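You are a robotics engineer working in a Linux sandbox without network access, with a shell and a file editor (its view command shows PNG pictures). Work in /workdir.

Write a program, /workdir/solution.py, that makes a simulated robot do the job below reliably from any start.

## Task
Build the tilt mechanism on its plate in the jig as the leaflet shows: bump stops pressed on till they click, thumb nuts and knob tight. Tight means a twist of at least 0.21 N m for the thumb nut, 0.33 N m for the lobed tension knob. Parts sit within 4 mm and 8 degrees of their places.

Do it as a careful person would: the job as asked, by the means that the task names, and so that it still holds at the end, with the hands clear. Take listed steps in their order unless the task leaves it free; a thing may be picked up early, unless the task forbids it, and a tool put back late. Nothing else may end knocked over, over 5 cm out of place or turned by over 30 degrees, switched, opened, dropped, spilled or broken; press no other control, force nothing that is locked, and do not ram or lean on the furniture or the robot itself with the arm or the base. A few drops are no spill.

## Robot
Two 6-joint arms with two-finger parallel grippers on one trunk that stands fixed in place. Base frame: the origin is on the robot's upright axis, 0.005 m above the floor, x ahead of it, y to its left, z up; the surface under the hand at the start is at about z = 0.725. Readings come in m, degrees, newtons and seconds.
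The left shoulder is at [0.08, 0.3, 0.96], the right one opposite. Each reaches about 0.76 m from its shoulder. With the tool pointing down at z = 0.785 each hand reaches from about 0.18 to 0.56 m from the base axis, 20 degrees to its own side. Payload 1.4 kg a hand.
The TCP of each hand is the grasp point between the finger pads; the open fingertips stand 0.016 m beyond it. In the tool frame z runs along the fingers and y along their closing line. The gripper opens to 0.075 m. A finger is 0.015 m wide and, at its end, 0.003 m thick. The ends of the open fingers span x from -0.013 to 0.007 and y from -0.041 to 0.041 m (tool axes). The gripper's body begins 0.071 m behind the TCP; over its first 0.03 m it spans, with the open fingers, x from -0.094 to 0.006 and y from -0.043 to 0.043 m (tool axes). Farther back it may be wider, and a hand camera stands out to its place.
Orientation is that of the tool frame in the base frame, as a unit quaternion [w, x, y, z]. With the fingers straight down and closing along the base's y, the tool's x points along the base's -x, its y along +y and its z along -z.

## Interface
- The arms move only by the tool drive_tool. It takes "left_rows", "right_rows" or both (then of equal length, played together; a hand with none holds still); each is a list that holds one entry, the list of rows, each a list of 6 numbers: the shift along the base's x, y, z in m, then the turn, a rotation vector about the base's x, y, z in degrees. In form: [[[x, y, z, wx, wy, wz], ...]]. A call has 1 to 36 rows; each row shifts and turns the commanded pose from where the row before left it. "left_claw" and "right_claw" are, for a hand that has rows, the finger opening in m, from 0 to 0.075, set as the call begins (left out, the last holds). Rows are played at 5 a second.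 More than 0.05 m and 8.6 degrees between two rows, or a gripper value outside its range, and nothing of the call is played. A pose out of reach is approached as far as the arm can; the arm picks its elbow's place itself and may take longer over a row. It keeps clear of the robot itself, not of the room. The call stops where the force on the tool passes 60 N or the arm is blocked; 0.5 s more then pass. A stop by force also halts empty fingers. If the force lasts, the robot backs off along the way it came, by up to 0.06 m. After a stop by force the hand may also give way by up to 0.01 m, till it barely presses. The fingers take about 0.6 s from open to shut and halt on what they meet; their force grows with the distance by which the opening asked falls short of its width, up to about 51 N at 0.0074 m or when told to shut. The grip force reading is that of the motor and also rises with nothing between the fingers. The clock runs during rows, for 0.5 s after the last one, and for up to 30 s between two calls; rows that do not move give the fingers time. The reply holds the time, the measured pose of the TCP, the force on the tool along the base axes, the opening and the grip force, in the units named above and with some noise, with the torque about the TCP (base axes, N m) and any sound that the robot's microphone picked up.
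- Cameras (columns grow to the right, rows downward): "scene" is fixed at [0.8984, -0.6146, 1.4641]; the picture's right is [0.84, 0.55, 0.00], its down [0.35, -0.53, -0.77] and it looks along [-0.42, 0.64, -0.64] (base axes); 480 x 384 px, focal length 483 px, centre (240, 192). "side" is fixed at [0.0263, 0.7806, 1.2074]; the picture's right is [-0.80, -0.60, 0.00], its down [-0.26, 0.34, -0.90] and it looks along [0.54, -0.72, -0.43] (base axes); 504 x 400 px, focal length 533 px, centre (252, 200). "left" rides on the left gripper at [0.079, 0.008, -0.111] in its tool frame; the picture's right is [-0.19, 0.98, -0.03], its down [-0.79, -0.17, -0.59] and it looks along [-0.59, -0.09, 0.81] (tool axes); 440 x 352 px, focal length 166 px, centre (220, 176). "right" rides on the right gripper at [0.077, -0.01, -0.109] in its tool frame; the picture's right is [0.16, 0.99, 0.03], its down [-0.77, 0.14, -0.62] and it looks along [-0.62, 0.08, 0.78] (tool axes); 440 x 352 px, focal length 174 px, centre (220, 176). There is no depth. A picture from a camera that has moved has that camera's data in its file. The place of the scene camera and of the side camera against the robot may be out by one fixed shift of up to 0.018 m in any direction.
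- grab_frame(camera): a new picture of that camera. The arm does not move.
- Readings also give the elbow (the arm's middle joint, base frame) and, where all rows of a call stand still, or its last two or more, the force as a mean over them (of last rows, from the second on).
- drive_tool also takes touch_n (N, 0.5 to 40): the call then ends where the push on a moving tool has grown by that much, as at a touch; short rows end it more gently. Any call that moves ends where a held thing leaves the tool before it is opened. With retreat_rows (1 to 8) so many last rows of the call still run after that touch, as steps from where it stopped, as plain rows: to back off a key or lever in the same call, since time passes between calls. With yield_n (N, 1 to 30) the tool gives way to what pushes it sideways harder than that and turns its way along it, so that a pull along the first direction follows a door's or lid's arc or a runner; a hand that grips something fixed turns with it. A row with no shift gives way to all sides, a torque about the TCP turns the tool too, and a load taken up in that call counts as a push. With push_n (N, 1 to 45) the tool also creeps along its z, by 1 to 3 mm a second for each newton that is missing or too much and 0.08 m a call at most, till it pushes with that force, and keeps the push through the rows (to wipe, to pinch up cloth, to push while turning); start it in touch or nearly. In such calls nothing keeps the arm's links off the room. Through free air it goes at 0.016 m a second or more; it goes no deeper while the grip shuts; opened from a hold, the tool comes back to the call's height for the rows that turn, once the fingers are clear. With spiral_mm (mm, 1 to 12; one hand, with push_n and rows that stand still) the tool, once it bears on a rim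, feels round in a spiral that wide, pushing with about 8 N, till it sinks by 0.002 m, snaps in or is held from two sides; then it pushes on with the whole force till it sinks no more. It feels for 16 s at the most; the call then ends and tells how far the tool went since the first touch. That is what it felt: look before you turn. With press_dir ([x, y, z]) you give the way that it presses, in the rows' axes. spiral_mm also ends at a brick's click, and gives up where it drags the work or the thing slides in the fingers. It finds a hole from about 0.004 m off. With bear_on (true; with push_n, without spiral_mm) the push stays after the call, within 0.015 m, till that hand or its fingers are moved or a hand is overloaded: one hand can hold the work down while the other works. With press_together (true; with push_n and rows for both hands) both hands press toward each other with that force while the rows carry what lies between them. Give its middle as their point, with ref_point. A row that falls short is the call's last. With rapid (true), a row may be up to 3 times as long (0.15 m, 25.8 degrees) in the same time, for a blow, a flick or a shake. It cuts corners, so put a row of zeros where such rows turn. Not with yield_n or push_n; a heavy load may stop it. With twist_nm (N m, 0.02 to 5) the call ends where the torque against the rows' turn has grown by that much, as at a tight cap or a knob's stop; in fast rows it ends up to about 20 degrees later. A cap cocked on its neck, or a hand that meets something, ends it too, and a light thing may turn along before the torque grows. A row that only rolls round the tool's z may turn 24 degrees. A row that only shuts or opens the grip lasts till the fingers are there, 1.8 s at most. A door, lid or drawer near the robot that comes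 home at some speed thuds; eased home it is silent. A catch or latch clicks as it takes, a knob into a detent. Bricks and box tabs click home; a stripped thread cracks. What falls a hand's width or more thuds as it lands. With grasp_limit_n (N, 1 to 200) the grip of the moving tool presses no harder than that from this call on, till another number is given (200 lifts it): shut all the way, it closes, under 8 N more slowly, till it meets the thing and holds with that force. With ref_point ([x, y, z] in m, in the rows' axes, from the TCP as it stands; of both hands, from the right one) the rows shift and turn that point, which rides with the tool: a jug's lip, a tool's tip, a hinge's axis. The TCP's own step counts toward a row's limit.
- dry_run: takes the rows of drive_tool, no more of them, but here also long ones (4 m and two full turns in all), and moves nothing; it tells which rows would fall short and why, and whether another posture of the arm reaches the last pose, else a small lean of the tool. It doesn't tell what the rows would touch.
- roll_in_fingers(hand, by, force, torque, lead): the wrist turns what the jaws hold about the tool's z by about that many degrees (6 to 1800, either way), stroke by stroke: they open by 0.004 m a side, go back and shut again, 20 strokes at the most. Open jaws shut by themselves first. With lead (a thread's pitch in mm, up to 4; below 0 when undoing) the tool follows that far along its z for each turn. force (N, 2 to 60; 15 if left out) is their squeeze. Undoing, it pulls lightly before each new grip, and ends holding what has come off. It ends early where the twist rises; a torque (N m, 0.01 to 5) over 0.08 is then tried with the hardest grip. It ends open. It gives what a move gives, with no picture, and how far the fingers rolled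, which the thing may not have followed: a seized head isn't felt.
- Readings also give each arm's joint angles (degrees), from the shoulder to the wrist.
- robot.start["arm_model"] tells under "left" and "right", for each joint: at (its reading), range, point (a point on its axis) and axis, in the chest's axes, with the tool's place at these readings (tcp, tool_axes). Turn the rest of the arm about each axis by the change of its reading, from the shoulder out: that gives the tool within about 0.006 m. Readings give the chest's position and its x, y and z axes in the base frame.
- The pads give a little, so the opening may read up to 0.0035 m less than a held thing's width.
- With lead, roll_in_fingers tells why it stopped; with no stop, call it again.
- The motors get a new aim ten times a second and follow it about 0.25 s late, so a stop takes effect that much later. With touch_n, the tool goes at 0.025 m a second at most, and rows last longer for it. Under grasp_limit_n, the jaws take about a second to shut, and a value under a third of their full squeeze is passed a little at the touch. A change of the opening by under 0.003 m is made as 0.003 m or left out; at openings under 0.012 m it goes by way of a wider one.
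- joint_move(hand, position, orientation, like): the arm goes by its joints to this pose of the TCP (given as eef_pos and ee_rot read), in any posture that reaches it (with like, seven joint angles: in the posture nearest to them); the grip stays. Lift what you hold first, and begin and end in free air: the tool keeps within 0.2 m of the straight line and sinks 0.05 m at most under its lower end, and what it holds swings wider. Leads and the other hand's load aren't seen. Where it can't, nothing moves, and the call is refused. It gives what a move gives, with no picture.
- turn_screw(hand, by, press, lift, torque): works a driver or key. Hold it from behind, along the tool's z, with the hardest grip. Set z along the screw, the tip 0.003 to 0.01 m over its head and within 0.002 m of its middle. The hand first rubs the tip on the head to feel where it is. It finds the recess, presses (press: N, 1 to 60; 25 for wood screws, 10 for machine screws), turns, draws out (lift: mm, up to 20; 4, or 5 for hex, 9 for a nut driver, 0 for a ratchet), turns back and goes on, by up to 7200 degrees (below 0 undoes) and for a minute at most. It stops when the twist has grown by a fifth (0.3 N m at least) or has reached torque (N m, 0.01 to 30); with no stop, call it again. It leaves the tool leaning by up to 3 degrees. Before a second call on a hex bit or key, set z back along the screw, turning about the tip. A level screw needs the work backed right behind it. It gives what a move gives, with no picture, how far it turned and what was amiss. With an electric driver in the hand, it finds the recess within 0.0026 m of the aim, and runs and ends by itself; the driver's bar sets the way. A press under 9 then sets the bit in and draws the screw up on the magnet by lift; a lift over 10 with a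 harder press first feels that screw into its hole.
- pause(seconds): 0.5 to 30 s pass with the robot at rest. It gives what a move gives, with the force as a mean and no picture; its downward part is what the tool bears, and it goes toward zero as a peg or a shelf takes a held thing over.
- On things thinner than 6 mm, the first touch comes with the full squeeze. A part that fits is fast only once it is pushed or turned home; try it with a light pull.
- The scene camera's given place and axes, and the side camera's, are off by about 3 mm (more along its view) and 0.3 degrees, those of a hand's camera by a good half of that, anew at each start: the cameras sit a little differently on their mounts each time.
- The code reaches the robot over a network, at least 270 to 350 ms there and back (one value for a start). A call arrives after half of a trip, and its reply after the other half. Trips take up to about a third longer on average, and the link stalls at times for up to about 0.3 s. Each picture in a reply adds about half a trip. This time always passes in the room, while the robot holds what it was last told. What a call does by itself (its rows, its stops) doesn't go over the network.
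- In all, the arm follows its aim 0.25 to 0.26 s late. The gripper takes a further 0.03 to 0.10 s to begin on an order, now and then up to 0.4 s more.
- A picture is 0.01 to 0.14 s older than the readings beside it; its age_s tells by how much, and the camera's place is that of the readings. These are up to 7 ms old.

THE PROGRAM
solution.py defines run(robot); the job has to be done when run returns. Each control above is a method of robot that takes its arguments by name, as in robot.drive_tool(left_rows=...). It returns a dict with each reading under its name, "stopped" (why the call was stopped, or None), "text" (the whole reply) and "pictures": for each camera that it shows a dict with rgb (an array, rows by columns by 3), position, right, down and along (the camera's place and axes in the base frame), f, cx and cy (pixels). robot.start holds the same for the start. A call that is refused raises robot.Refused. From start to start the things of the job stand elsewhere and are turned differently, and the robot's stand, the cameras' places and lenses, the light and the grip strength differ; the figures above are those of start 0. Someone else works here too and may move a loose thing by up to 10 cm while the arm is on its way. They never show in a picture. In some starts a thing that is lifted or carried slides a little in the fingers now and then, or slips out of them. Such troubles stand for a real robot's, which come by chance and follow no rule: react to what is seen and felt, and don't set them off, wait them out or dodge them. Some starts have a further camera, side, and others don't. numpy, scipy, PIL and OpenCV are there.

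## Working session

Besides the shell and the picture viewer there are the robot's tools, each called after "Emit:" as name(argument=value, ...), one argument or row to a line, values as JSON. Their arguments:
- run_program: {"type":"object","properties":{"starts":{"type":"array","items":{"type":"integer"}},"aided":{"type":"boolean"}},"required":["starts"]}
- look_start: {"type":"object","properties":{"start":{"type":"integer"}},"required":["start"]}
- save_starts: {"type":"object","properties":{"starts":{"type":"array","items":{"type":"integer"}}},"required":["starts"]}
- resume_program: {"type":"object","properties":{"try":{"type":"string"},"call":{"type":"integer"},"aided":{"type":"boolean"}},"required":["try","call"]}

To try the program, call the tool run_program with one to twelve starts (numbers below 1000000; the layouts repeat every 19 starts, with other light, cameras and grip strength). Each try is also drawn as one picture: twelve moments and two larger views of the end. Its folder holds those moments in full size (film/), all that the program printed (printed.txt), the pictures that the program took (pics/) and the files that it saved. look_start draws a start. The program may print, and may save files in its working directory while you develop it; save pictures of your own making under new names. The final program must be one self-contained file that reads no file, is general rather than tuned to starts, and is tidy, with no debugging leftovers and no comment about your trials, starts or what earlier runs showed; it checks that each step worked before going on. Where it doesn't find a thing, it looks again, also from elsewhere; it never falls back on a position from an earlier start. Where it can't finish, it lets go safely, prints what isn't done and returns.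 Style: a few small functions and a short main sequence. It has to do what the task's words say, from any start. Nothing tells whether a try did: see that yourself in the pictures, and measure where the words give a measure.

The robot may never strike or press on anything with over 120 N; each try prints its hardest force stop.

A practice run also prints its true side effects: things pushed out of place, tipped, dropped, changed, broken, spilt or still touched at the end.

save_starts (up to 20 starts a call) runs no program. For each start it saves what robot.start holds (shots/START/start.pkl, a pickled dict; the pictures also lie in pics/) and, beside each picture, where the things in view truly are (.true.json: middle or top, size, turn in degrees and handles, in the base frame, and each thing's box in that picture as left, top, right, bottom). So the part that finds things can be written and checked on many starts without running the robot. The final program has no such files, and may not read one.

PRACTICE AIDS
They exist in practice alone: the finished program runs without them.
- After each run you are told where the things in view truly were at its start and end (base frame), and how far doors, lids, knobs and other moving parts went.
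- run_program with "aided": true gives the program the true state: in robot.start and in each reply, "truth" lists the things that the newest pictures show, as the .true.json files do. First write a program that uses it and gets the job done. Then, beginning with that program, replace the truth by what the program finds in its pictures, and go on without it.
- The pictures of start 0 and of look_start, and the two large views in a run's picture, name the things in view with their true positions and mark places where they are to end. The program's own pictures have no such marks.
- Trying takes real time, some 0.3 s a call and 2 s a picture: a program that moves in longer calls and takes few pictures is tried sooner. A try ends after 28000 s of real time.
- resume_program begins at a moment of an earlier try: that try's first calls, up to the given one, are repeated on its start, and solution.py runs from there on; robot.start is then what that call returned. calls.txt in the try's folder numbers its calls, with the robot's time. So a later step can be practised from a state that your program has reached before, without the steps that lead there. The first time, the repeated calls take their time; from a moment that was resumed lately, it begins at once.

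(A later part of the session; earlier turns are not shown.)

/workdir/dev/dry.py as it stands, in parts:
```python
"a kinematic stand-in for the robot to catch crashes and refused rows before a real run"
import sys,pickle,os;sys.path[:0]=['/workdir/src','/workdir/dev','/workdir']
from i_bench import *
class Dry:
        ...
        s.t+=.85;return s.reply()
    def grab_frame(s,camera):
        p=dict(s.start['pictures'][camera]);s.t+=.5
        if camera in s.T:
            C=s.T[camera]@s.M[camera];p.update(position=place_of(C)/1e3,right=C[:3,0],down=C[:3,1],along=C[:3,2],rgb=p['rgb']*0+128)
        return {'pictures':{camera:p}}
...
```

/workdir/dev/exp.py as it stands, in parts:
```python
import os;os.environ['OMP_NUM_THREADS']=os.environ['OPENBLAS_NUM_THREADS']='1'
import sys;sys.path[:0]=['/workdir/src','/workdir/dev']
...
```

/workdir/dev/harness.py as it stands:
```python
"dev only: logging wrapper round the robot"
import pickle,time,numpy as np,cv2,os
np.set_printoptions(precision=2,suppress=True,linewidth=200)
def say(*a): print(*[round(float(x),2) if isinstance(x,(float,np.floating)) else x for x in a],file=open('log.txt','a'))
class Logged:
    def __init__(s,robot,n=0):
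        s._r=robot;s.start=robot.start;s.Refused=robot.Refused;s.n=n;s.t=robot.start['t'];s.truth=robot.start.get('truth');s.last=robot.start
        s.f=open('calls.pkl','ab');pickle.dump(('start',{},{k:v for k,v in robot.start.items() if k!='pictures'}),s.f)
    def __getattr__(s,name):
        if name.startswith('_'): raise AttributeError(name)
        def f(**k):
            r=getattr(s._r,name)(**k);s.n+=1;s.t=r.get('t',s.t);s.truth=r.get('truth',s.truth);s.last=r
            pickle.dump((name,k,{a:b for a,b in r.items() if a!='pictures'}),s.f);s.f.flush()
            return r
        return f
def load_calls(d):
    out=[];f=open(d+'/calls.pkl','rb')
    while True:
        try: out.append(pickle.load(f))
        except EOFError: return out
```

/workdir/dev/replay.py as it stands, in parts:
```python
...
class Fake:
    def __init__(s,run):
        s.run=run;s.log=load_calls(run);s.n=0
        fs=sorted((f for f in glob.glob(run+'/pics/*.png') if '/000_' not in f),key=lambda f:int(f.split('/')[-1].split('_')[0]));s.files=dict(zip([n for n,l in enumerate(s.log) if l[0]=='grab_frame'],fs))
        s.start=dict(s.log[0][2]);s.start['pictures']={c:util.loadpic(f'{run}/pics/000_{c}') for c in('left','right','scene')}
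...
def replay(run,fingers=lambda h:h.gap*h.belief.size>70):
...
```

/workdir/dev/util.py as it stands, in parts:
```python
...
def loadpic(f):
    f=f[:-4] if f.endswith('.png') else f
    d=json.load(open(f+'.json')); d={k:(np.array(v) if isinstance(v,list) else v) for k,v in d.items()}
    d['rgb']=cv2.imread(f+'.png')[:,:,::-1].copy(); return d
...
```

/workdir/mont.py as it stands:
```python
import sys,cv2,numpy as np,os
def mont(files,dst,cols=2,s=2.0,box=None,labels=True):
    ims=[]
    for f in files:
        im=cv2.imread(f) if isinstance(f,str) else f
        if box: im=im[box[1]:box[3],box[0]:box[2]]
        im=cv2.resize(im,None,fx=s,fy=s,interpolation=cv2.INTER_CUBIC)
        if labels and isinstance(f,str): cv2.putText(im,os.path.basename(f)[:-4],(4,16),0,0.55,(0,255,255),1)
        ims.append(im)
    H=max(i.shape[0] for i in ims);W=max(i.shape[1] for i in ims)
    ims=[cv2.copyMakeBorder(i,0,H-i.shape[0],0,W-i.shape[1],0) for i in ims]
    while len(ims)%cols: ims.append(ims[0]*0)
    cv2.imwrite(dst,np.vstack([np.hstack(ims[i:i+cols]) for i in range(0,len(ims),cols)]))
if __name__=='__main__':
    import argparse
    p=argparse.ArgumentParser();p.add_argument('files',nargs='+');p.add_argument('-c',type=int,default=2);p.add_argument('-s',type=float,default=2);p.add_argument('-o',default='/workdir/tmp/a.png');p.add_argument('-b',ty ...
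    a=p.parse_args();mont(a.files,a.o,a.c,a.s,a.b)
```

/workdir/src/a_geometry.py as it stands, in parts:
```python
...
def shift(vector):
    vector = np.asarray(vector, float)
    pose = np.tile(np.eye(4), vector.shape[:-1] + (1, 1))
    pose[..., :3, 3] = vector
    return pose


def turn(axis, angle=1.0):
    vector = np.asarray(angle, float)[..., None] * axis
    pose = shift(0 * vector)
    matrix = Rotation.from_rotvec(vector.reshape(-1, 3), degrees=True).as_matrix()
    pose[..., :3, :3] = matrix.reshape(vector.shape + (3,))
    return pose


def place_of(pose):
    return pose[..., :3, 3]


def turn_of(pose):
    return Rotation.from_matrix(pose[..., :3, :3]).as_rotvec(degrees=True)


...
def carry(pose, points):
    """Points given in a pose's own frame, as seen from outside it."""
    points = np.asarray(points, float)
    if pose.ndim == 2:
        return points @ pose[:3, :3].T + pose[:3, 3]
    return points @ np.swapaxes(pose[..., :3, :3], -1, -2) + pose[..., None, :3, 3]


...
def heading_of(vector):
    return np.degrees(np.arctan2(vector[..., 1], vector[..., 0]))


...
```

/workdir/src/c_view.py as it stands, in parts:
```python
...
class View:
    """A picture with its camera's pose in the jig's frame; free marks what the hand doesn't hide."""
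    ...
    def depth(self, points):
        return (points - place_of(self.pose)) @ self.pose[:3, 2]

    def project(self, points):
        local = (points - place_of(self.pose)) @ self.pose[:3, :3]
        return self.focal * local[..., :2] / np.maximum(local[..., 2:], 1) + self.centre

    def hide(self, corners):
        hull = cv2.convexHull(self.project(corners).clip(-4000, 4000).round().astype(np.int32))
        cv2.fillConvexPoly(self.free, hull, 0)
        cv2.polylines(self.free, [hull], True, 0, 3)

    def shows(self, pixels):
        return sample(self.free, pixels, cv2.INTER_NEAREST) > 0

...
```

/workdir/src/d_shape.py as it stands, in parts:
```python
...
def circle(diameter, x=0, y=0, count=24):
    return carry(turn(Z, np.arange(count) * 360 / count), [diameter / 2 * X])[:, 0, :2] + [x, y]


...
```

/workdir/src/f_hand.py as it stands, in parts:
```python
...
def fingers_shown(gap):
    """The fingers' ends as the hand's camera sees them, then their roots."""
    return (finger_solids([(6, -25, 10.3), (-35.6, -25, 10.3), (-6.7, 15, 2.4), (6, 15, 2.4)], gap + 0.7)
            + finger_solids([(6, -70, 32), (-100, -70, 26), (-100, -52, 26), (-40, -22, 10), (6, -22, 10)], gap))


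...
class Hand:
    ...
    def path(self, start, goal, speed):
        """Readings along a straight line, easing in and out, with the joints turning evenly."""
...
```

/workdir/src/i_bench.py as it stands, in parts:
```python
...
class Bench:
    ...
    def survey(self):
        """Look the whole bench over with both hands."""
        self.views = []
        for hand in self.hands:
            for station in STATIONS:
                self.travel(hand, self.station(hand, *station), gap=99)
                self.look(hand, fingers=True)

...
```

Emit:
run_program(
  starts=[0,3,4,5,7,8,9,10,13,14,16,18],
  aided=true,
)

```text
start 0: the program ran to its end; ended at 264 s after 139 calls; force stops 0; side effects: none; picture: runs/010_start0/film.png
truly, at the start (base frame, m): saddle bush middle [0.404, 0.287, 0.736], turned 99.0 degrees; saddle bush middle [0.613, 0.298, 0.748], turned 118.0 degrees; pivot pin middle [0.484, 0.367, 0.756], turned -86.0 degrees; small spring middle [0.414, 0.116, 0.733], turned 56.0 degrees; height lever rod middle [0.547, 0.428, 0.756], turned -86.0 degrees; spacer sleeve middle [0.539, 0.275, 0.752], turned 7.0 degrees; spacer sleeve middle [0.512, 0.227, 0.752], turned 34.0 degrees; spacer sleeve middle [0.614, 0.24, 0.752], turned 105.0 degrees; spacer sleeve middle [0.662, 0.148, 0.752], turned 53.0 degrees; mechanism cover middle [0.562, -0.205, 0.764], turned 79.0 degrees; tension spring middle [0.713, -0.093, 0.757], turned 16.0 degrees; thrust disc middle [0.65, -0.146, 0.747], turned -86.0 degrees; bump stop middle [0.483, 0.219, 0.745], turned -157.0 degrees; bump stop middle [0.431, 0.075, 0.745], turned -132.0 degrees; thumb nut middle [0.431, -0.151, 0.732], turned -64.0 degrees; thumb nut middle [0.444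, -0.073, 0.744], turned 139.0 degrees
truly, at the end (base frame, m): saddle bush middle [0.293, 0.272, 0.736], turned 94.0 degrees; saddle bush middle [0.504, 0.251, 0.748], turned 118.0 degrees; pivot pin middle [0.375, 0.32, 0.756], turned -86.0 degrees; small spring middle [0.306, 0.086, 0.733], turned 72.0 degrees; height lever rod middle [0.437, 0.381, 0.756], turned -86.0 degrees; spacer sleeve middle [0.43, 0.228, 0.752], turned 7.0 degrees; spacer sleeve middle [0.402, 0.18, 0.752], turned 34.0 degrees; spacer sleeve middle [0.505, 0.193, 0.752], turned 105.0 degrees; spacer sleeve middle [0.552, 0.101, 0.752], turned 53.0 degrees; mechanism cover middle [0.452, -0.252, 0.764], turned 79.0 degrees; tension spring middle [0.603, -0.14, 0.757], turned 16.0 degrees; thrust disc middle [0.54, -0.193, 0.747], turned -86.0 degrees; bump stop middle [0.37, 0.171, 0.745], turned -150.0 degrees; bump stop middle [0.307, 0.058, 0.733], turned -176.0 degrees; thumb nut middle [0.32, -0.168, 0.732], turned -63.0 degrees; thumb nut middle [0.335, -0.12, 0.744], turned 139.0 degrees

start 3: the program ran to its end; ended at 273 s after 146 calls; force stops 0; side effects: none; picture: runs/010_start3/film.png
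truly, at the start (base frame, m): saddle bush middle [0.481, 0.227, 0.746], turned -160.0 degrees; saddle bush middle [0.403, 0.153, 0.746], turned 166.0 degrees; pivot pin middle [0.481, 0.326, 0.753], turned 88.0 degrees; small spring middle [0.683, 0.346, 0.742], turned -148.0 degrees; height lever rod middle [0.549, 0.381, 0.753], turned -92.0 degrees; spacer sleeve middle [0.672, 0.288, 0.749], turned 96.0 degrees; spacer sleeve middle [0.553, 0.236, 0.749], turned 38.0 degrees; spacer sleeve middle [0.638, 0.173, 0.749], turned -70.0 degrees; spacer sleeve middle [0.634, 0.082, 0.749], turned -102.0 degrees; mechanism cover middle [0.508, -0.223, 0.761], turned 88.0 degrees; tension spring middle [0.67, -0.126, 0.754], turned 106.0 degrees; thrust disc middle [0.594, -0.196, 0.745], turned -92.0 degrees; bump stop middle [0.377, 0.197, 0.733], turned -169.0 degrees; bump stop middle [0.422, 0.261, 0.743], turned 134.0 degrees; thumb nut middle [0.4, 0.004, 0.741], turned 102.0 degrees; thumb nut middle [0.38, -0.127, 0.729], turned -12.0 degrees
truly, at the end (base frame, m): saddle bush middle [0.396, 0.22, 0.746], turned -159.0 degrees; saddle bush middle [0.319, 0.145, 0.746], turned 166.0 degrees; pivot pin middle [0.395, 0.319, 0.753], turned 89.0 degrees; small spring middle [0.597, 0.341, 0.742], turned -147.0 degrees; height lever rod middle [0.462, 0.374, 0.753], turned -91.0 degrees; spacer sleeve middle [0.587, 0.284, 0.749], turned 97.0 degrees; spacer sleeve middle [0.468, 0.229, 0.749], turned 39.0 degrees; spacer sleeve middle [0.554, 0.167, 0.749], turned -69.0 degrees; spacer sleeve middle [0.551, 0.077, 0.749], turned -101.0 degrees; mechanism cover middle [0.428, -0.23, 0.761], turned 89.0 degrees; tension spring middle [0.59, -0.131, 0.754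], turned 107.0 degrees; thrust disc middle [0.515, -0.201, 0.745], turned -91.0 degrees; bump stop middle [0.308, 0.196, 0.733], turned -158.0 degrees; bump stop middle [0.34, 0.255, 0.742], turned 35.0 degrees; thumb nut middle [0.318, -0.004, 0.741], turned 103.0 degrees; thumb nut middle [0.301, -0.13, 0.729], turned -23.0 degrees

start 4: the program ran to its end; ended at 272 s after 147 calls; force stops 0; side effects: none; picture: runs/010_start4/film.png
truly, at the start (base frame, m): saddle bush middle [0.427, 0.203, 0.752], turned 29.0 degrees; saddle bush middle [0.403, 0.155, 0.752], turned -93.0 degrees; pivot pin middle [0.471, 0.299, 0.76], turned -90.0 degrees; small spring middle [0.407, 0.086, 0.749], turned 146.0 degrees; height lever rod middle [0.536, 0.356, 0.76], turned -90.0 degrees; spacer sleeve middle [0.377, 0.238, 0.745], turned 29.0 degrees; spacer sleeve middle [0.531, 0.187, 0.756], turned -46.0 degrees; spacer sleeve middle [0.66, 0.183, 0.756], turned 113.0 degrees; spacer sleeve middle [0.621, -0.055, 0.756], turned 167.0 degrees; mechanism cover middle [0.494, -0.239, 0.768], turned 96.0 degrees; tension spring middle [0.646, 0.08, 0.761], turned -90.0 degrees; thrust disc middle [0.598, -0.219, 0.751], turned -90.0 degrees; bump stop middle [0.442, 0.152, 0.749], turned 155.0 degrees; bump stop middle [0.628, 0.268, 0.749], turned 146.0 degrees; thumb nut middle [0.399, -0.161, 0.748], turned 67.0 degrees; thumb nut middle [0.384, -0.032, 0.739], turned -150.0 degrees
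truly, at the end (base frame, m): saddle bush middle [0.375, 0.206, 0.752], turned 24.0 degrees; saddle bush middle [0.347, 0.16, 0.752], turned -97.0 degrees; pivot pin middle [0.426, 0.298, 0.76], turned -95.0 degrees; small spring middle [0.345, 0.091, 0.749], turned 141.0 degrees; height lever rod middle [0.496, 0.349, 0.76], turned -95.0 degrees; spacer sleeve middle [0.336, 0.242, 0.745], turned 18.0 degrees; spacer sleeve middle [0.477, 0.182, 0.756], turned -51.0 degrees; spacer sleeve middle [0.605, 0.167, 0.756], turned 108.0 degrees; spacer sleeve middle [0.547, -0.067, 0.756], turned 162.0 degrees; mechanism cover middle [0.405, -0.24, 0.768], turned 92.0 degrees; tension spring middle [0.582, 0.065, 0.761], turned -95.0 degrees; thrust disc middle [0.511, -0.229, 0.751], turned -95.0 degrees; bump stop middle [0.445, 0.229, 0.749], turned 146.0 degrees; bump stop middle [0.577, 0.254, 0.749], turned 174.0 degrees; thumb nut middle [0.317, -0.155, 0.748], turned 63.0 degrees; thumb nut middle [0.312, -0.025, 0.739], turned -154.0 degrees

start 5: the program ran to its end; ended at 263 s after 145 calls; force stops 0; side effects: none; picture: runs/010_start5/film.png
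truly, at the start (base frame, m): saddle bush middle [0.606, 0.326, 0.753], turned 104.0 degrees; saddle bush middle [0.457, 0.221, 0.753], turned 92.0 degrees; pivot pin middle [0.448, 0.343, 0.76], turned -88.0 degrees; small spring middle [0.402, 0.261, 0.749], turned -111.0 degrees; height lever rod middle [0.513, 0.403, 0.76], turned -88.0 degrees; spacer sleeve middle [0.635, 0.316, 0.756], turned 75.0 degrees; spacer sleeve middle [0.366, 0.153, 0.745], turned 7.0 degrees; spacer sleeve middle [0.656, -0.004, 0.756], turned 110.0 degrees; spacer sleeve middle [0.566, -0.125, 0.756], turned -102.0 degrees; mechanism cover middle [0.497, -0.231, 0.768], turned 124.0 degrees; tension spring middle [0.651, -0.089, 0.761], turned -152.0 degrees; thrust disc middle [0.6, -0.18, 0.752], turned -88.0 degrees; bump stop middle [0.399, 0.214, 0.75], turned 174.0 degrees; bump stop middle [0.392, 0.178, 0.75], turned -128.0 degrees; thumb nut middle [0.387, 0.094, 0.748], turned 57.0 degrees; thumb nut middle [0.372, -0.166, 0.736], turned 87.0 degrees
truly, at the end (base frame, m): saddle bush middle [0.539, 0.317, 0.753], turned 106.0 degrees; saddle bush middle [0.393, 0.208, 0.753], turned 94.0 degrees; pivot pin middle [0.381, 0.33, 0.76], turned -86.0 degrees; small spring middle [0.338, 0.246, 0.749], turned -109.0 degrees; height lever rod middle [0.444, 0.392, 0.76], turned -86.0 degrees; spacer sleeve middle [0.568, 0.308, 0.756], turned 77.0 degrees; spacer sleeve middle [0.308, 0.146, 0.745], turned -18.0 degrees; spacer sleeve middle [0.599, -0.011, 0.756], turned 112.0 degrees; spacer sleeve middle [0.512, -0.135, 0.756], turned -100.0 degrees; mechanism cover middle [0.447, -0.243, 0.768], turned 126.0 degrees; tension spring middle [0.596, -0.096, 0.761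], turned -150.0 degrees; thrust disc middle [0.548, -0.188, 0.752], turned -86.0 degrees; bump stop middle [0.336, 0.203, 0.749], turned 82.0 degrees; bump stop middle [0.333, 0.162, 0.749], turned -28.0 degrees; thumb nut middle [0.327, 0.079, 0.748], turned 58.0 degrees; thumb nut middle [0.327, -0.171, 0.736], turned 72.0 degrees

start 7: the program ran to its end; ended at 284 s after 149 calls; force stops 0; side effects: none; picture: runs/010_start7/film.png
truly, at the start (base frame, m): saddle bush middle [0.395, -0.236, 0.743], turned 43.0 degrees; saddle bush middle [0.371, -0.007, 0.731], turned -42.0 degrees; pivot pin middle [0.485, 0.171, 0.75], turned -96.0 degrees; height lever rod middle [0.554, 0.218, 0.75], turned -96.0 degrees; spacer sleeve middle [0.65, 0.147, 0.746], turned -159.0 degrees; spacer sleeve middle [0.47, 0.063, 0.746], turned -50.0 degrees; spacer sleeve middle [0.669, -0.139, 0.735], turned -154.0 degrees; spacer sleeve middle [0.685, 0.038, 0.735], turned 178.0 degrees; mechanism cover middle [0.46, -0.37, 0.755], turned -34.0 degrees; tension spring middle [0.655, -0.007, 0.751], turned 105.0 degrees; thrust disc middle [0.555, -0.336, 0.742], turned -96.0 degrees; bump stop middle [0.389, 0.074, 0.732], turned 177.0 degrees; bump stop middle [0.659, 0.192, 0.74], turned 131.0 degrees; thumb nut middle [0.358, -0.142, 0.727], turned -123.0 degrees; thumb nut middle [0.351, -0.202, 0.727], turned -32.0 degrees; thumb nut middle [0.211, -0.4, 0.727], turned 1.0 degrees
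truly, at the end (base frame, m): saddle bush middle [0.327, -0.176, 0.743], turned 46.0 degrees; saddle bush middle [0.298, 0.009, 0.731], turned -3.0 degrees; pivot pin middle [0.397, 0.234, 0.75], turned -93.0 degrees; small spring middle [0.694, 0.195, 0.727], turned -82.0 degrees; height lever rod middle [0.463, 0.285, 0.75], turned -93.0 degrees; spacer sleeve middle [0.563, 0.219, 0.746], turned -156.0 degrees; spacer sleeve middle [0.388, 0.126, 0.746], turned -47.0 degrees; spacer sleeve middle [0.669, -0.139, 0.735], turned -154.0 degrees; spacer sleeve middle [0.685, 0.038, 0.735], turned 178.0 degrees; mechanism cover middle [0.399, -0.307, 0.755], turned -31.0 degrees; tension spring middle [0.575, 0.065, 0.751], turned 108.0 degrees; thrust disc middle [0.492, -0.268, 0.742], turned -93.0 degrees; bump stop middle [0.306, 0.088, 0.729], turned 2.0 degrees; bump stop middle [0.57, 0.268, 0.74], turned 74.0 degrees; thumb nut middle [0.293, -0.125, 0.727], turned -116.0 degrees; thumb nut middle [0.29, -0.182, 0.727], turned 19.0 degrees

start 8: the program ran to its end; ended at 276 s after 147 calls; force stops 0; side effects: none; picture: runs/010_start8/film.png
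truly, at the start (base frame, m): saddle bush middle [0.686, 0.198, 0.759], turned 73.0 degrees; saddle bush middle [0.565, 0.167, 0.759], turned 55.0 degrees; pivot pin middle [0.494, 0.227, 0.766], turned 83.0 degrees; small spring middle [0.588, 0.195, 0.755], turned -179.0 degrees; height lever rod middle [0.565, 0.274, 0.766], turned -97.0 degrees; spacer sleeve middle [0.474, 0.082, 0.762], turned -154.0 degrees; spacer sleeve middle [0.609, 0.21, 0.762], turned 150.0 degrees; spacer sleeve middle [0.677, 0.106, 0.762], turned -20.0 degrees; spacer sleeve middle [0.651, 0.077, 0.762], turned -121.0 degrees; mechanism cover middle [0.469, -0.278, 0.774], turned 81.0 degrees; tension spring middle [0.62, -0.038, 0.767], turned -129.0 degrees; thrust disc middle [0.557, -0.289, 0.758], turned -97.0 degrees; bump stop middle [0.374, -0.004, 0.744], turned -60.0 degrees; bump stop middle [0.717, 0.155, 0.744], turned 30.0 degrees; thumb nut middle [0.379, -0.188, 0.754], turned -173.0 degrees; thumb nut middle [0.383, -0.1, 0.754], turned -122.0 degrees
truly, at the end (base frame, m): saddle bush middle [0.65, 0.204, 0.759], turned 70.0 degrees; saddle bush middle [0.527, 0.178, 0.759], turned 53.0 degrees; pivot pin middle [0.459, 0.241, 0.766], turned 81.0 degrees; small spring middle [0.551, 0.204, 0.755], turned 179.0 degrees; height lever rod middle [0.532, 0.285, 0.766], turned -100.0 degrees; spacer sleeve middle [0.433, 0.097, 0.762], turned -156.0 degrees; spacer sleeve middle [0.573, 0.219, 0.762], turned 148.0 degrees; spacer sleeve middle [0.636, 0.112, 0.762], turned -23.0 degrees; spacer sleeve middle [0.609, 0.084, 0.762], turned -124.0 degrees; mechanism cover middle [0.412, -0.262, 0.774], turned 79.0 degrees; tension spring middle [0.572, -0.03,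 0.767], turned -132.0 degrees; thrust disc middle [0.498, -0.277, 0.758], turned -99.0 degrees; bump stop middle [0.33, -0.012, 0.744], turned -99.0 degrees; bump stop middle [0.717, 0.155, 0.744], turned 30.0 degrees; thumb nut middle [0.325, -0.168, 0.754], turned -175.0 degrees; thumb nut middle [0.334, -0.08, 0.754], turned -125.0 degrees

start 9: the program ran to its end; ended at 276 s after 141 calls; force stops 0; side effects: none; picture: runs/010_start9/film.png
truly, at the start (base frame, m): saddle bush middle [0.396, -0.041, 0.746], turned -54.0 degrees; saddle bush middle [0.505, 0.116, 0.757], turned -83.0 degrees; pivot pin middle [0.468, 0.236, 0.764], turned -86.0 degrees; small spring middle [0.414, 0.147, 0.754], turned -17.0 degrees; height lever rod middle [0.526, 0.294, 0.764], turned -86.0 degrees; spacer sleeve middle [0.593, 0.25, 0.761], turned 2.0 degrees; spacer sleeve middle [0.647, 0.262, 0.761], turned 169.0 degrees; spacer sleeve middle [0.719, -0.082, 0.742], turned -86.0 degrees; spacer sleeve middle [0.659, 0.157, 0.761], turned -41.0 degrees; mechanism cover middle [0.528, -0.285, 0.772], turned 100.0 degrees; tension spring middle [0.68, -0.017, 0.765], turned -156.0 degrees; thrust disc middle [0.626, -0.245, 0.756], turned -86.0 degrees; bump stop middle [0.503, 0.158, 0.754], turned 160.0 degrees; bump stop middle [0.557, 0.243, 0.754], turned 129.0 degrees; thumb nut middle [0.389, 0.02, 0.742], turned -5.0 degrees; thumb nut middle [0.405, -0.172, 0.742], turned -144.0 degrees
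truly, at the end (base frame, m): saddle bush middle [0.322, -0.041, 0.746], turned -89.0 degrees; saddle bush middle [0.426, 0.126, 0.757], turned -86.0 degrees; pivot pin middle [0.395, 0.247, 0.764], turned -89.0 degrees; small spring middle [0.335, 0.162, 0.754], turned -20.0 degrees; height lever rod middle [0.456, 0.302, 0.764], turned -89.0 degrees; spacer sleeve middle [0.52, 0.255, 0.761], turned -1.0 degrees; spacer sleeve middle [0.575, 0.264, 0.761], turned 166.0 degrees; spacer sleeve middle [0.719, -0.082, 0.742], turned -86.0 degrees; spacer sleeve middle [0.582, 0.159, 0.761], turned -44.0 degrees; mechanism cover middle [0.427, -0.277, 0.772], turned 97.0 degrees; tension spring middle [0.593, -0.017, 0.765], turned -159.0 degrees; thrust disc middle [0.528, -0.241, 0.756], turned -89.0 degrees; bump stop middle [0.427, 0.17, 0.754], turned 60.0 degrees; bump stop middle [0.487, 0.251, 0.754], turned 15.0 degrees; thumb nut middle [0.316, 0.021, 0.742], turned -21.0 degrees; thumb nut middle [0.321, -0.172, 0.742], turned -156.0 degrees

start 10: the program ran to its end; ended at 281 s after 145 calls; force stops 0; side effects: none; picture: runs/010_start10/film.png
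truly, at the start (base frame, m): saddle bush middle [0.564, 0.186, 0.753], turned 153.0 degrees; saddle bush middle [0.43, 0.0, 0.745], turned -170.0 degrees; pivot pin middle [0.49, 0.309, 0.76], turned -85.0 degrees; small spring middle [0.636, 0.332, 0.749], turned 135.0 degrees; height lever rod middle [0.547, 0.368, 0.76], turned -85.0 degrees; spacer sleeve middle [0.497, 0.263, 0.756], turned 77.0 degrees; spacer sleeve middle [0.624, 0.273, 0.756], turned 4.0 degrees; spacer sleeve middle [0.665, 0.231, 0.756], turned 78.0 degrees; spacer sleeve middle [0.668, -0.012, 0.756], turned 53.0 degrees; mechanism cover middle [0.551, -0.207, 0.768], turned 101.0 degrees; tension spring middle [0.719, -0.097, 0.761], turned 24.0 degrees; thrust disc middle [0.656, -0.172, 0.752], turned -85.0 degrees; bump stop middle [0.442, 0.163, 0.75], turned -109.0 degrees; bump stop middle [0.466, 0.245, 0.75], turned 108.0 degrees; thumb nut middle [0.445, 0.077, 0.748], turned 76.0 degrees; thumb nut middle [0.444, -0.171, 0.737], turned 96.0 degrees
truly, at the end (base frame, m): saddle bush middle [0.449, 0.182, 0.753], turned 154.0 degrees; saddle bush middle [0.319, -0.008, 0.742], turned -175.0 degrees; pivot pin middle [0.373, 0.304, 0.76], turned -84.0 degrees; small spring middle [0.52, 0.329, 0.749], turned 135.0 degrees; height lever rod middle [0.43, 0.364, 0.76], turned -84.0 degrees; spacer sleeve middle [0.381, 0.259, 0.756], turned 77.0 degrees; spacer sleeve middle [0.508, 0.269, 0.756], turned 5.0 degrees; spacer sleeve middle [0.549, 0.228, 0.756], turned 79.0 degrees; spacer sleeve middle [0.553, -0.015, 0.756], turned 54.0 degrees; mechanism cover middle [0.438, -0.211, 0.768], turned 102.0 degrees; tension spring middle [0.605, -0.1, 0.761], turned 25.0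 degrees; thrust disc middle [0.543, -0.175, 0.752], turned -84.0 degrees; bump stop middle [0.324, 0.156, 0.75], turned -143.0 degrees; bump stop middle [0.346, 0.241, 0.75], turned 159.0 degrees; thumb nut middle [0.33, 0.072, 0.748], turned 77.0 degrees; thumb nut middle [0.338, -0.18, 0.737], turned 118.0 degrees

start 13: the program ran to its end; ended at 300 s after 152 calls; force stops 0; side effects: none; picture: runs/010_start13/film.png
truly, at the start (base frame, m): saddle bush middle [0.484, 0.063, 0.749], turned -3.0 degrees; saddle bush middle [0.435, 0.019, 0.749], turned 89.0 degrees; pivot pin middle [0.493, 0.195, 0.756], turned -89.0 degrees; small spring middle [0.642, 0.174, 0.745], turned 32.0 degrees; height lever rod middle [0.557, 0.252, 0.756], turned -89.0 degrees; spacer sleeve middle [0.499, 0.092, 0.753], turned -164.0 degrees; spacer sleeve middle [0.425, -0.026, 0.753], turned 52.0 degrees; spacer sleeve middle [0.704, -0.069, 0.753], turned 116.0 degrees; spacer sleeve middle [0.727, -0.125, 0.733], turned -70.0 degrees; mechanism cover middle [0.553, -0.32, 0.764], turned 98.0 degrees; tension spring middle [0.624, 0.12, 0.757], turned -122.0 degrees; thrust disc middle [0.629, -0.313, 0.748], turned -112.0 degrees; bump stop middle [0.421, 0.092, 0.746], turned -166.0 degrees; bump stop middle [0.553, 0.075, 0.746], turned -147.0 degrees; thumb nut middle [0.632, -0.404, 0.744], turned -94.0 degrees; thumb nut middle [0.449, -0.293, 0.744], turned -124.0 degrees
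truly, at the end (base frame, m): saddle bush middle [0.377, 0.119, 0.749], turned -4.0 degrees; saddle bush middle [0.327, 0.076, 0.749], turned 88.0 degrees; pivot pin middle [0.389, 0.251, 0.756], turned -90.0 degrees; small spring middle [0.537, 0.227, 0.745], turned 30.0 degrees; height lever rod middle [0.454, 0.307, 0.756], turned -90.0 degrees; spacer sleeve middle [0.393, 0.148, 0.753], turned -165.0 degrees; spacer sleeve middle [0.317, 0.032, 0.753], turned 51.0 degrees; spacer sleeve middle [0.594, -0.018, 0.753], turned 115.0 degrees; spacer sleeve middle [0.727, -0.125, 0.733], turned -70.0 degrees; mechanism cover middle [0.438, -0.265, 0.764], turned 96.0 degrees; tension spring middle [0.518, 0.173, 0.757], turned -123.0 degrees; thrust disc middle [0.514, -0.26, 0.748], turned -113.0 degrees; bump stop middle [0.314, 0.149, 0.746], turned -167.0 degrees; bump stop middle [0.446, 0.13, 0.746], turned -148.0 degrees; thumb nut middle [0.516, -0.351, 0.744], turned -95.0 degrees; thumb nut middle [0.335, -0.235, 0.744], turned -125.0 degrees

start 14: the program ran to its end; ended at 281 s after 148 calls; force stops 0; side effects: none; picture: runs/010_start14/film.png
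truly, at the start (base frame, m): saddle bush middle [0.357, 0.035, 0.735], turned -44.0 degrees; saddle bush middle [0.48, 0.171, 0.747], turned -165.0 degrees; pivot pin middle [0.428, 0.254, 0.754], turned 96.0 degrees; small spring middle [0.629, 0.275, 0.743], turned -100.0 degrees; height lever rod middle [0.486, 0.316, 0.754], turned -84.0 degrees; spacer sleeve middle [0.526, 0.207, 0.75], turned 2.0 degrees; spacer sleeve middle [0.477, 0.126, 0.75], turned 151.0 degrees; spacer sleeve middle [0.616, -0.039, 0.75], turned -142.0 degrees; spacer sleeve middle [0.63, 0.153, 0.75], turned -5.0 degrees; mechanism cover middle [0.534, -0.262, 0.762], turned 94.0 degrees; tension spring middle [0.635, -0.134, 0.755], turned -50.0 degrees; thrust disc middle [0.609, -0.239, 0.746], turned -84.0 degrees; bump stop middle [0.348, 0.137, 0.734], turned -165.0 degrees; bump stop middle [0.421, 0.109, 0.744], turned -18.0 degrees; thumb nut middle [0.373, -0.073, 0.731], turned -103.0 degrees; thumb nut middle [0.393, -0.109, 0.742], turned 179.0 degrees
truly, at the end (base frame, m): saddle bush middle [0.308, 0.032, 0.735], turned -84.0 degrees; saddle bush middle [0.399, 0.232, 0.747], turned -168.0 degrees; pivot pin middle [0.369, 0.256, 0.754], turned 96.0 degrees; small spring middle [0.57, 0.275, 0.743], turned -101.0 degrees; height lever rod middle [0.428, 0.318, 0.754], turned -84.0 degrees; spacer sleeve middle [0.466, 0.208, 0.75], turned 2.0 degrees; spacer sleeve middle [0.416, 0.128, 0.75], turned 150.0 degrees; spacer sleeve middle [0.552, -0.039, 0.75], turned -143.0 degrees; spacer sleeve middle [0.569, 0.152, 0.75], turned -6.0 degrees; mechanism cover middle [0.468, -0.261, 0.762], turned 94.0 degrees; tension spring middle [0.57, -0.134, 0.755],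 turned -51.0 degrees; thrust disc middle [0.543, -0.239, 0.746], turned -84.0 degrees; bump stop middle [0.296, 0.133, 0.734], turned -166.0 degrees; bump stop middle [0.359, 0.108, 0.743], turned -100.0 degrees; thumb nut middle [0.314, -0.072, 0.731], turned -107.0 degrees; thumb nut middle [0.329, -0.106, 0.742], turned 178.0 degrees

start 16: the program ran to its end; ended at 267 s after 145 calls; force stops 0; side effects: none; picture: runs/010_start16/film.png
truly, at the start (base frame, m): saddle bush middle [0.652, 0.227, 0.749], turned -58.0 degrees; saddle bush middle [0.384, -0.057, 0.733], turned -119.0 degrees; pivot pin middle [0.474, 0.178, 0.756], turned -90.0 degrees; small spring middle [0.553, 0.143, 0.745], turned 47.0 degrees; height lever rod middle [0.537, 0.233, 0.756], turned -90.0 degrees; spacer sleeve middle [0.615, 0.135, 0.752], turned -15.0 degrees; spacer sleeve middle [0.401, 0.033, 0.752], turned -104.0 degrees; spacer sleeve middle [0.675, -0.196, 0.752], turned 38.0 degrees; spacer sleeve middle [0.705, -0.088, 0.733], turned -105.0 degrees; mechanism cover middle [0.523, -0.338, 0.764], turned 97.0 degrees; tension spring middle [0.659, -0.239, 0.757], turned 142.0 degrees; thrust disc middle [0.596, -0.32, 0.748], turned -90.0 degrees; bump stop middle [0.428, 0.053, 0.746], turned 124.0 degrees; bump stop middle [0.447, 0.14, 0.746], turned 167.0 degrees; thumb nut middle [0.385, -0.235, 0.733], turned 45.0 degrees; thumb nut middle [0.404, -0.292, 0.744], turned 157.0 degrees
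truly, at the end (base frame, m): saddle bush middle [0.597, 0.281, 0.749], turned -61.0 degrees; saddle bush middle [0.317, -0.046, 0.733], turned -93.0 degrees; pivot pin middle [0.417, 0.24, 0.756], turned -93.0 degrees; small spring middle [0.495, 0.201, 0.745], turned 44.0 degrees; height lever rod middle [0.483, 0.291, 0.756], turned -93.0 degrees; spacer sleeve middle [0.556, 0.19, 0.752], turned -18.0 degrees; spacer sleeve middle [0.338, 0.098, 0.752], turned -107.0 degrees; spacer sleeve middle [0.6, -0.144, 0.752], turned 35.0 degrees; spacer sleeve middle [0.705, -0.088, 0.733], turned -105.0 degrees; mechanism cover middle [0.441, -0.278, 0.764], turned 94.0 degrees; tension spring middle [0.582, -0.186, 0.757], turned 140.0 degrees; thrust disc middle [0.515, -0.263, 0.748], turned -93.0 degrees; bump stop middle [0.363, 0.119, 0.746], turned 131.0 degrees; bump stop middle [0.389, 0.206, 0.746], turned 81.0 degrees; thumb nut middle [0.31, -0.218, 0.733], turned 65.0 degrees; thumb nut middle [0.325, -0.226, 0.744], turned 154.0 degrees

start 18: the program ran to its end; ended at 264 s after 149 calls; force stops 0; side effects: none; picture: runs/010_start18/film.png
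truly, at the start (base frame, m): saddle bush middle [0.342, 0.045, 0.749], turned -104.0 degrees; saddle bush middle [0.376, -0.141, 0.76], turned -137.0 degrees; pivot pin middle [0.457, 0.231, 0.768], turned -91.0 degrees; small spring middle [0.642, 0.178, 0.756], turned -108.0 degrees; height lever rod middle [0.525, 0.287, 0.768], turned -91.0 degrees; spacer sleeve middle [0.491, 0.081, 0.764], turned -58.0 degrees; spacer sleeve middle [0.52, 0.217, 0.764], turned 172.0 degrees; spacer sleeve middle [0.674, -0.108, 0.752], turned 31.0 degrees; spacer sleeve middle [0.596, 0.045, 0.764], turned -102.0 degrees; mechanism cover middle [0.476, -0.308, 0.776], turned 66.0 degrees; tension spring middle [0.63, -0.068, 0.769], turned 4.0 degrees; thrust disc middle [0.574, -0.294, 0.759], turned -91.0 degrees; bump stop middle [0.61, 0.191, 0.757], turned 97.0 degrees; bump stop middle [0.387, 0.132, 0.757], turned -128.0 degrees; thumb nut middle [0.356, -0.192, 0.744], turned -154.0 degrees; thumb nut middle [0.393, -0.25, 0.755], turned -161.0 degrees
truly, at the end (base frame, m): saddle bush middle [0.32, 0.046, 0.749], turned 178.0 degrees; saddle bush middle [0.33, -0.127, 0.76], turned -138.0 degrees; pivot pin middle [0.416, 0.243, 0.768], turned -92.0 degrees; small spring middle [0.6, 0.188, 0.756], turned -109.0 degrees; height lever rod middle [0.485, 0.298, 0.768], turned -92.0 degrees; spacer sleeve middle [0.448, 0.093, 0.764], turned -58.0 degrees; spacer sleeve middle [0.479, 0.229, 0.764], turned 171.0 degrees; spacer sleeve middle [0.674, -0.108, 0.752], turned 31.0 degrees; spacer sleeve middle [0.553, 0.055, 0.764], turned -102.0 degrees; mechanism cover middle [0.429, -0.296, 0.776], turned 65.0 degrees; tension spring middle [0.586, -0.057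, 0.769], turned 3.0 degrees; thrust disc middle [0.526, -0.283, 0.759], turned -92.0 degrees; bump stop middle [0.568, 0.201, 0.757], turned 96.0 degrees; bump stop middle [0.344, 0.145, 0.757], turned -128.0 degrees; thumb nut middle [0.313, -0.188, 0.744], turned -159.0 degrees; thumb nut middle [0.346, -0.237, 0.755], turned -161.0 degrees
```

```bash
cd /workdir; for d in runs/010_*; do echo $d; grep -E "survey|pulled|no pick|dz|stopped" $d/log.txt | cut -c1-200; done
```

```text
runs/010_start0
survey 88.4 [207, 181, 128, 107, 143, 130, 237, 211, 148, 132, 131, 195, 186, 136, 146, 109, 170, 55, 168, 163, 95, 70, 137, 237] [534.3848  86.8747 740.1615   5.2693   0.9866]
dz -3.45
no pick saddle bush [-112.9631  214.1126   -0.7707]
no pick pivot pin [-24.7767 287.4061  19.5   ]
no pick small spring [-118.7873   40.6001   -3.8112]
no pick thumb nut [-126.4825 -230.4518   -4.8248]
pulled 175.6 [424.3184  37.2068 737.9428   5.3285   0.9871] [198, 193, 150, 201] [-1.4578 -0.3334 -0.6085 -0.0431  0.0934  0.3591]
survey 263.6 [205, 187, 185, 136, 205, 79, 193, 145, 56, 60, 44, 161, 179, 215, 173, 176, 202, 42, 175, 92, 36, 52, 35, 157] [424.5163  39.6621 737.6092   5.5381   0.9865]
runs/010_start10
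survey 92.3 [212, 190, 160, 138, 154, 99, 198, 207, 148, 140, 151, 240, 201, 154, 162, 122, 168, 69, 165, 261, 152, 109, 140, 226] [550.5669  32.9016 743.5614   4.4161   0.9347]
dz -1.91
no pick thumb nut [-130.472  -208.7222   -5.1071]
pulled 190.9 [434.3369  30.7053 744.4209   4.7911   0.9342] [205, 181, 139, 205] [-3.1772  1.0522 -0.3832  0.2021 -0.017  -0.0812]
survey 280.3 [250, 224, 246, 192, 204, 70, 198, 106, 46, 54, 52, 156, 207, 217, 225, 198, 239, 69, 247, 161, 52, 54, 44, 186] [434.896   30.538  743.8795   4.7868   0.9344]
runs/010_start13
survey 94.1 [158, 165, 150, 120, 107, 48, 160, 111, 61, 67, 115, 249, 200, 153, 112, 102, 88, 114, 228, 178, 133, 125, 99, 180] [541.4403 -95.862  738.7055   0.3231   0.9666]
dz -1.61
pulled 204.2 [431.0665 -38.3417 739.0433  -0.8091   0.9678] [189, 168, 175, 212] [-0.6253 -0.9396 -0.8517 -0.1703 -0.1597  0.8394]
survey 299.1 [136, 194, 198, 159, 127, 35, 150, 51, 27, 56, 22, 125, 192, 193, 184, 173, 163, 58, 174, 77, 26, 52, 29, 104] [431.3288 -38.9155 738.9315  -0.9685   0.9678]
runs/010_start14
survey 88.7 [215, 178, 204, 154, 211, 51, 216, 160, 70, 73, 100, 218, 210, 175, 200, 179, 191, 59, 194, 148, 75, 99, 73, 154] [497.5105 -13.588  737.399    8.261    0.9653]
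dz -2.3
pulled 187.8 [432.8085 -14.6828 739.2588   7.416    0.9652] [174, 172, 177, 199] [-0.7903 -1.3134 -0.4525  0.0157 -0.2685  0.4976]
survey 280.3 [198, 193, 224, 184, 207, 56, 231, 107, 44, 49, 53, 169, 203, 220, 201, 198, 207, 61, 218, 92, 42, 60, 31, 130] [433.1258 -15.0465 739.2974   7.31     0.9649]
runs/010_start16
survey 89.2 [202, 166, 159, 125, 213, 60, 222, 152, 73, 60, 118, 260, 235, 161, 166, 149, 141, 126, 238, 166, 124, 126, 72, 148] [ 512.0873 -102.336   740.1835   -0.1696    0.942 ]
dz -2.71
no pick saddle bush [-136.1146   47.7244   -4.9159]
no pick spacer sleeve [204.743   15.8245  -4.9159]
pulled 177.2 [441.1795 -41.3937 741.847   -2.9243   0.943 ] [207, 177, 174, 187] [-1.6616 -4.4213 -0.7197 -0.0673 -0.3348  2.3142]
survey 266.6 [199, 208, 231, 168, 216, 65, 258, 100, 55, 49, 38, 186, 226, 205, 220, 215, 231, 63, 212, 116, 37, 54, 43, 105] [441.2382 -41.4238 741.5519  -2.9966   0.9431]
runs/010_start18
survey 85.9 [147, 187, 179, 149, 135, 60, 177, 86, 51, 59, 58, 181, 249, 201, 189, 156, 159, 127, 263, 186, 149, 128, 129, 205] [495.842  -45.3727 747.8412   0.945    0.9885]
dz 0.89
no pick spacer sleeve [179.1664 -66.3217   3.3134]
pulled 174.1 [449.2988 -35.0464 749.5273   0.2461   0.9887] [216, 187, 186, 222] [-1.5735 -0.1114 -0.2794  0.0689 -0.3647  0.1838]
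survey 263.4 [172, 184, 204, 141, 172, 40, 170, 67, 43, 50, 35, 147, 245, 210, 222, 187, 203, 109, 238, 169, 89, 91, 85, 173] [450.0682 -35.6926 749.0486   0.0644   0.9896]
runs/010_start3
survey 89.6 [203, 168, 185, 163, 125, 86, 203, 149, 87, 84, 121, 199, 219, 167, 205, 140, 214, 75, 220, 159, 128, 100, 136, 232] [508.3767  38.4967 737.7329  -1.6947   0.9803]
dz -3.93
no pick thumb nut [-125.9013 -172.6141   -4.9813]
pulled 185.8 [423.4826  30.4123 739.0118  -1.0979   0.9794] [207, 194, 128, 194] [-0.0274  1.3084 -0.3631  0.0008  0.1412 -0.3597]
survey 272.4 [200, 212, 200, 216, 160, 66, 211, 90, 33, 55, 37, 125, 198, 191, 208, 178, 225, 49, 237, 136, 45, 57, 50, 177] [424.2898  32.0274 739.0622  -0.9473   0.9787]
runs/010_start4
survey 87.5 [233, 158, 197, 155, 209, 72, 237, 156, 122, 82, 109, 201, 207, 180, 224, 169, 191, 60, 250, 155, 65, 86, 122, 232] [505.1147   8.8668 743.0223   0.1096   0.9812]
dz -2.2
no pick thumb nut [-123.517   -41.4144   -1.9028]
pulled 179.2 [434.8226   5.0571 744.7089  -4.3764   0.9807] [217, 194, 198, 207] [-0.6256 -9.2609 -0.7385 -0.2011 -0.1166  4.2221]
survey 271.2 [218, 193, 193, 191, 223, 68, 206, 151, 59, 53, 38, 154, 199, 183, 234, 193, 220, 50, 211, 100, 36, 50, 40, 148] [435.6319   4.8783 744.6496  -4.537    0.9811]
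runs/010_start5
survey 88.5 [194, 196, 209, 168, 144, 82, 247, 142, 70, 85, 95, 171, 196, 157, 193, 141, 174, 54, 217, 151, 60, 77, 91, 235] [489.5733  46.2116 742.3296   2.0304   0.9993]
dz -1.82
no pick thumb nut [-125.1035 -208.0545   -4.5164]
pulled 174.4 [429.2208  33.7982 744.887    3.6367   0.999 ] [208, 176, 174, 214] [ 1.5821  1.6668 -0.3461  0.1044  0.053  -1.4184]
survey 262.1 [194, 190, 217, 174, 175, 58, 177, 91, 28, 52, 34, 114, 175, 205, 204, 191, 188, 48, 192, 86, 40, 55, 39, 150] [430.0183  35.001  744.3763   3.7962   0.9987]
runs/010_start7
survey 91.5 [209, 161, 169, 108, 202, 70, 195, 163, 86, 69, 126, 244, 200, 146, 132, 124, 152, 128, 244, 151, 72, 106, 46, 128] [ 492.7625 -117.2884  735.7627   -7.2595    0.9398]
dz -4.35
no pick spacer sleeve [182.0385 189.7653   3.5386]
pulled 190.8 [418.7156 -50.0732 735.6191  -4.4671   0.9398] [198, 150, 130, 176] [-4.7829 -1.7168 -1.0222 -0.0568  0.1175 -3.1262]
survey 283.8 [193, 203, 202, 152, 214, 65, 251, 100, 34, 54, 39, 202, 151, 189, 177, 197, 191, 66, 202, 83, 23, 49, 22, 61] [418.8185 -49.9033 735.6217  -4.4263   0.9396]
runs/010_start8
survey 92.7 [217, 179, 206, 146, 206, 72, 197, 170, 101, 79, 144, 242, 235, 201, 161, 163, 139, 109, 258, 162, 109, 132, 96, 214] [499.5399 -47.0697 746.4317  -5.5942   0.9546]
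dz 1.0
no pick bump stop [206.0819 232.8781  -3.5463]
pulled 182.7 [450.026  -33.2776 749.9664  -8.1802   0.9547] [218, 186, 140, 225] [-1.3366 -4.0356  0.0323  0.1152 -0.2749  2.1527]
survey 275.3 [226, 199, 209, 186, 215, 66, 211, 158, 70, 76, 85, 203, 249, 176, 201, 191, 175, 74, 225, 138, 57, 74, 56, 166] [450.3924 -34.671  749.6828  -8.3848   0.9547]
runs/010_start9
survey 92.6 [215, 144, 180, 153, 188, 55, 229, 163, 112, 86, 128, 238, 195, 194, 173, 152, 126, 118, 232, 169, 131, 121, 127, 206] [521.1369 -56.4189 747.8989   2.0689   0.93  ]
dz -2.19
no pick saddle bush [-133.8678   21.426     0.1454]
no pick spacer sleeve [211.6215 -35.1688  -4.1556]
no pick thumb nut [-129.2819 -119.6899   -4.1556]
pulled 181.1 [430.8333 -42.0811 748.6136  -0.4776   0.9349] [213, 173, 125, 204] [-0.0394  2.9326 -0.4795 -0.2944  0.0044  2.3385]
survey 275.7 [170, 197, 207, 170, 212, 55, 233, 96, 34, 55, 36, 179, 233, 209, 206, 151, 177, 78, 211, 125, 32, 58, 40, 108] [434.0059 -45.5803 749.2744  -1.0896   0.9343]
```

```bash
cd /workdir
cat > dev/data.py <<'E'
import os;os.environ['OMP_NUM_THREADS']=os.environ['OPENBLAS_NUM_THREADS']='1'
import sys,glob,pickle;sys.path[:0]=['/workdir/src','/workdir/dev','/workdir']
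from g_plan import *
from harness import load_calls
from mont import mont
import util
np.set_printoptions(precision=2,suppress=True,linewidth=200)
BYNAME={k.name:k for k in KINDS}
def load_views(run,want=lambda d:True):
    log=load_calls(run);fs=sorted((f for f in glob.glob(run+'/pics/*.png') if '/000_' not in f),key=lambda f:int(f.split('/')[-1].split('_')[0]))
    files=dict(zip([n for n,l in enumerate(log) if l[0]=='grab_frame'],fs));out=[];f=open(run+'/views.pkl','rb')
    while True:
        try: d=pickle.load(f)
        except EOFError: return out
        if not want(d): continue
        v=View(util.loadpic(files[d['n']]),d['pose']);v.__dict__.update(d);v.truth=log[d['n']][2].get('truth');v.file=files[d['n']];s=d['jig'][4]
        for so in fingers_shown(d['gap']*s): v.hide(carry(d['tool'],so.reshape(-1,3)/s))
        out.append(v)
def things(views):
    "distinct true things seen in these views, latest first"
    out=[]
    for v in views[::-1]:
        for t in v.truth or []:
            if not any(t['name']==o['name'] and norm(np.subtract(t['centre'],o['centre']))<.012 for o in out): out.append(t)
    return out
LEVER_MID=np.array([29,353.3,19.5])
def true_frame(T,s):
    N={t['name']:t for t in T};lv=N['height lever rod'];c=1e3*np.array(lv['centre']);yaw=(lv['yaw']+90+90)%180-90
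    if 'thrust disc' in N:
        y=heading_of(c-1e3*np.array(N['thrust disc']['centre']))-heading_of(LEVER_MID-[92,-235,0])
        if abs(y-yaw)<1.2: yaw=y
    return shift(c)@turn(Z,yaw)@shift(-LEVER_MID*s)
def true_parts(views):
    T=things(views);s=views[-1].jig[4];J=true_frame(T,s)
    return [dict(t,mid=carry(inv(J),1e3*np.array(t['centre']))/s,yawj=t['yaw']-turn_of(J)[2]) for t in T]
def crop(v,p,half=30,K=4,flip=True,marks=()):
    c=v.project(np.asarray(p,float));M=np.float32([[K,0,(half-c[0])*K],[0,K,(half-c[1])*K]])
    im=cv2.warpAffine(np.uint8(v.rgb[...,::-1]),M,(2*half*K,)*2,flags=cv2.INTER_CUBIC)
    for pts,col in marks:
        for q in (v.project(pts)-c+half)*K: cv2.circle(im,tuple((q*8).round().astype(int)),4,col,-1,cv2.LINE_AA,3)
    return im[::-1,::-1].copy() if flip else im
def label(im,t): cv2.putText(im,str(t),(2,11),0,.4,(0,0,0),3);cv2.putText(im,str(t),(2,11),0,.4,(0,255,255));return im
STARTS=[0,3,4,5,7,8,9,10,13,14,16,18]
E
cat > tmp/v2.py <<'E'
import sys;sys.path[:0]=['/workdir/dev']
from data import *
rows={}
for i in STARTS:
    V=load_views(f'runs/010_start{i}',lambda d:d['tag'] not in('survey2','pull'));T=true_parts(V)
    if i==0: print([(t['name'],t['mid'].round()) for t in T],len(V[0].truth))
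    for t in T:
        c=[v for v in V if v.shows(v.project(t['mid'])) and v.depth(t['mid'])>30]
        if not c: continue
        v=min(c,key=lambda v:norm(place_of(v.pose)-t['mid']));rows.setdefault(t['name'],[]).append(label(crop(v,t['mid'],22,3),'%d d%.0f'%(i,norm(place_of(v.pose)-t['mid']))))
print({k:len(v) for k,v in rows.items()})
pickle.dump(rows,open('tmp/rows.pkl','wb'))
mont(rows['bump stop']+rows['saddle bush']+rows['spacer sleeve']+rows['small spring']+rows['tension spring'],'tmp/a.png',14,1)
E
python tmp/v2.py
```

```text
[('saddle bush', array([-126.,  221.,   -1.])), ('saddle bush', array([ 86., 217.,  11.])), ('pivot pin', array([-39., 296.,  19.])), ('small spring', array([-128.,   48.,   -4.])), ('height lever rod', array([ 29., 353.,  19.])), ('spacer sleeve', array([ 10., 199.,  15.])), ('spacer sleeve', array([-21., 153.,  15.])), ('spacer sleeve', array([ 83., 159.,  15.])), ('spacer sleeve', array([125.,  62.,  15.])), ('mechanism cover', array([  -1., -287.,   28.])), ('tension spring', array([ 159., -185.,   21.])), ('thrust disc', array([  92., -234.,   10.])), ('bump stop', array([-51., 147.,   8.])), ('bump stop', array([-114.,    5.,    8.])), ('thumb nut', array([-130., -223.,   -5.])), ('thumb nut', array([-111., -145.,    7.]))] 16
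{'saddle bush': 25, 'pivot pin': 12, 'small spring': 12, 'height lever rod': 12, 'spacer sleeve': 48, 'mechanism cover': 12, 'tension spring': 12, 'thrust disc': 12, 'bump stop': 25, 'thumb nut': 26}
```

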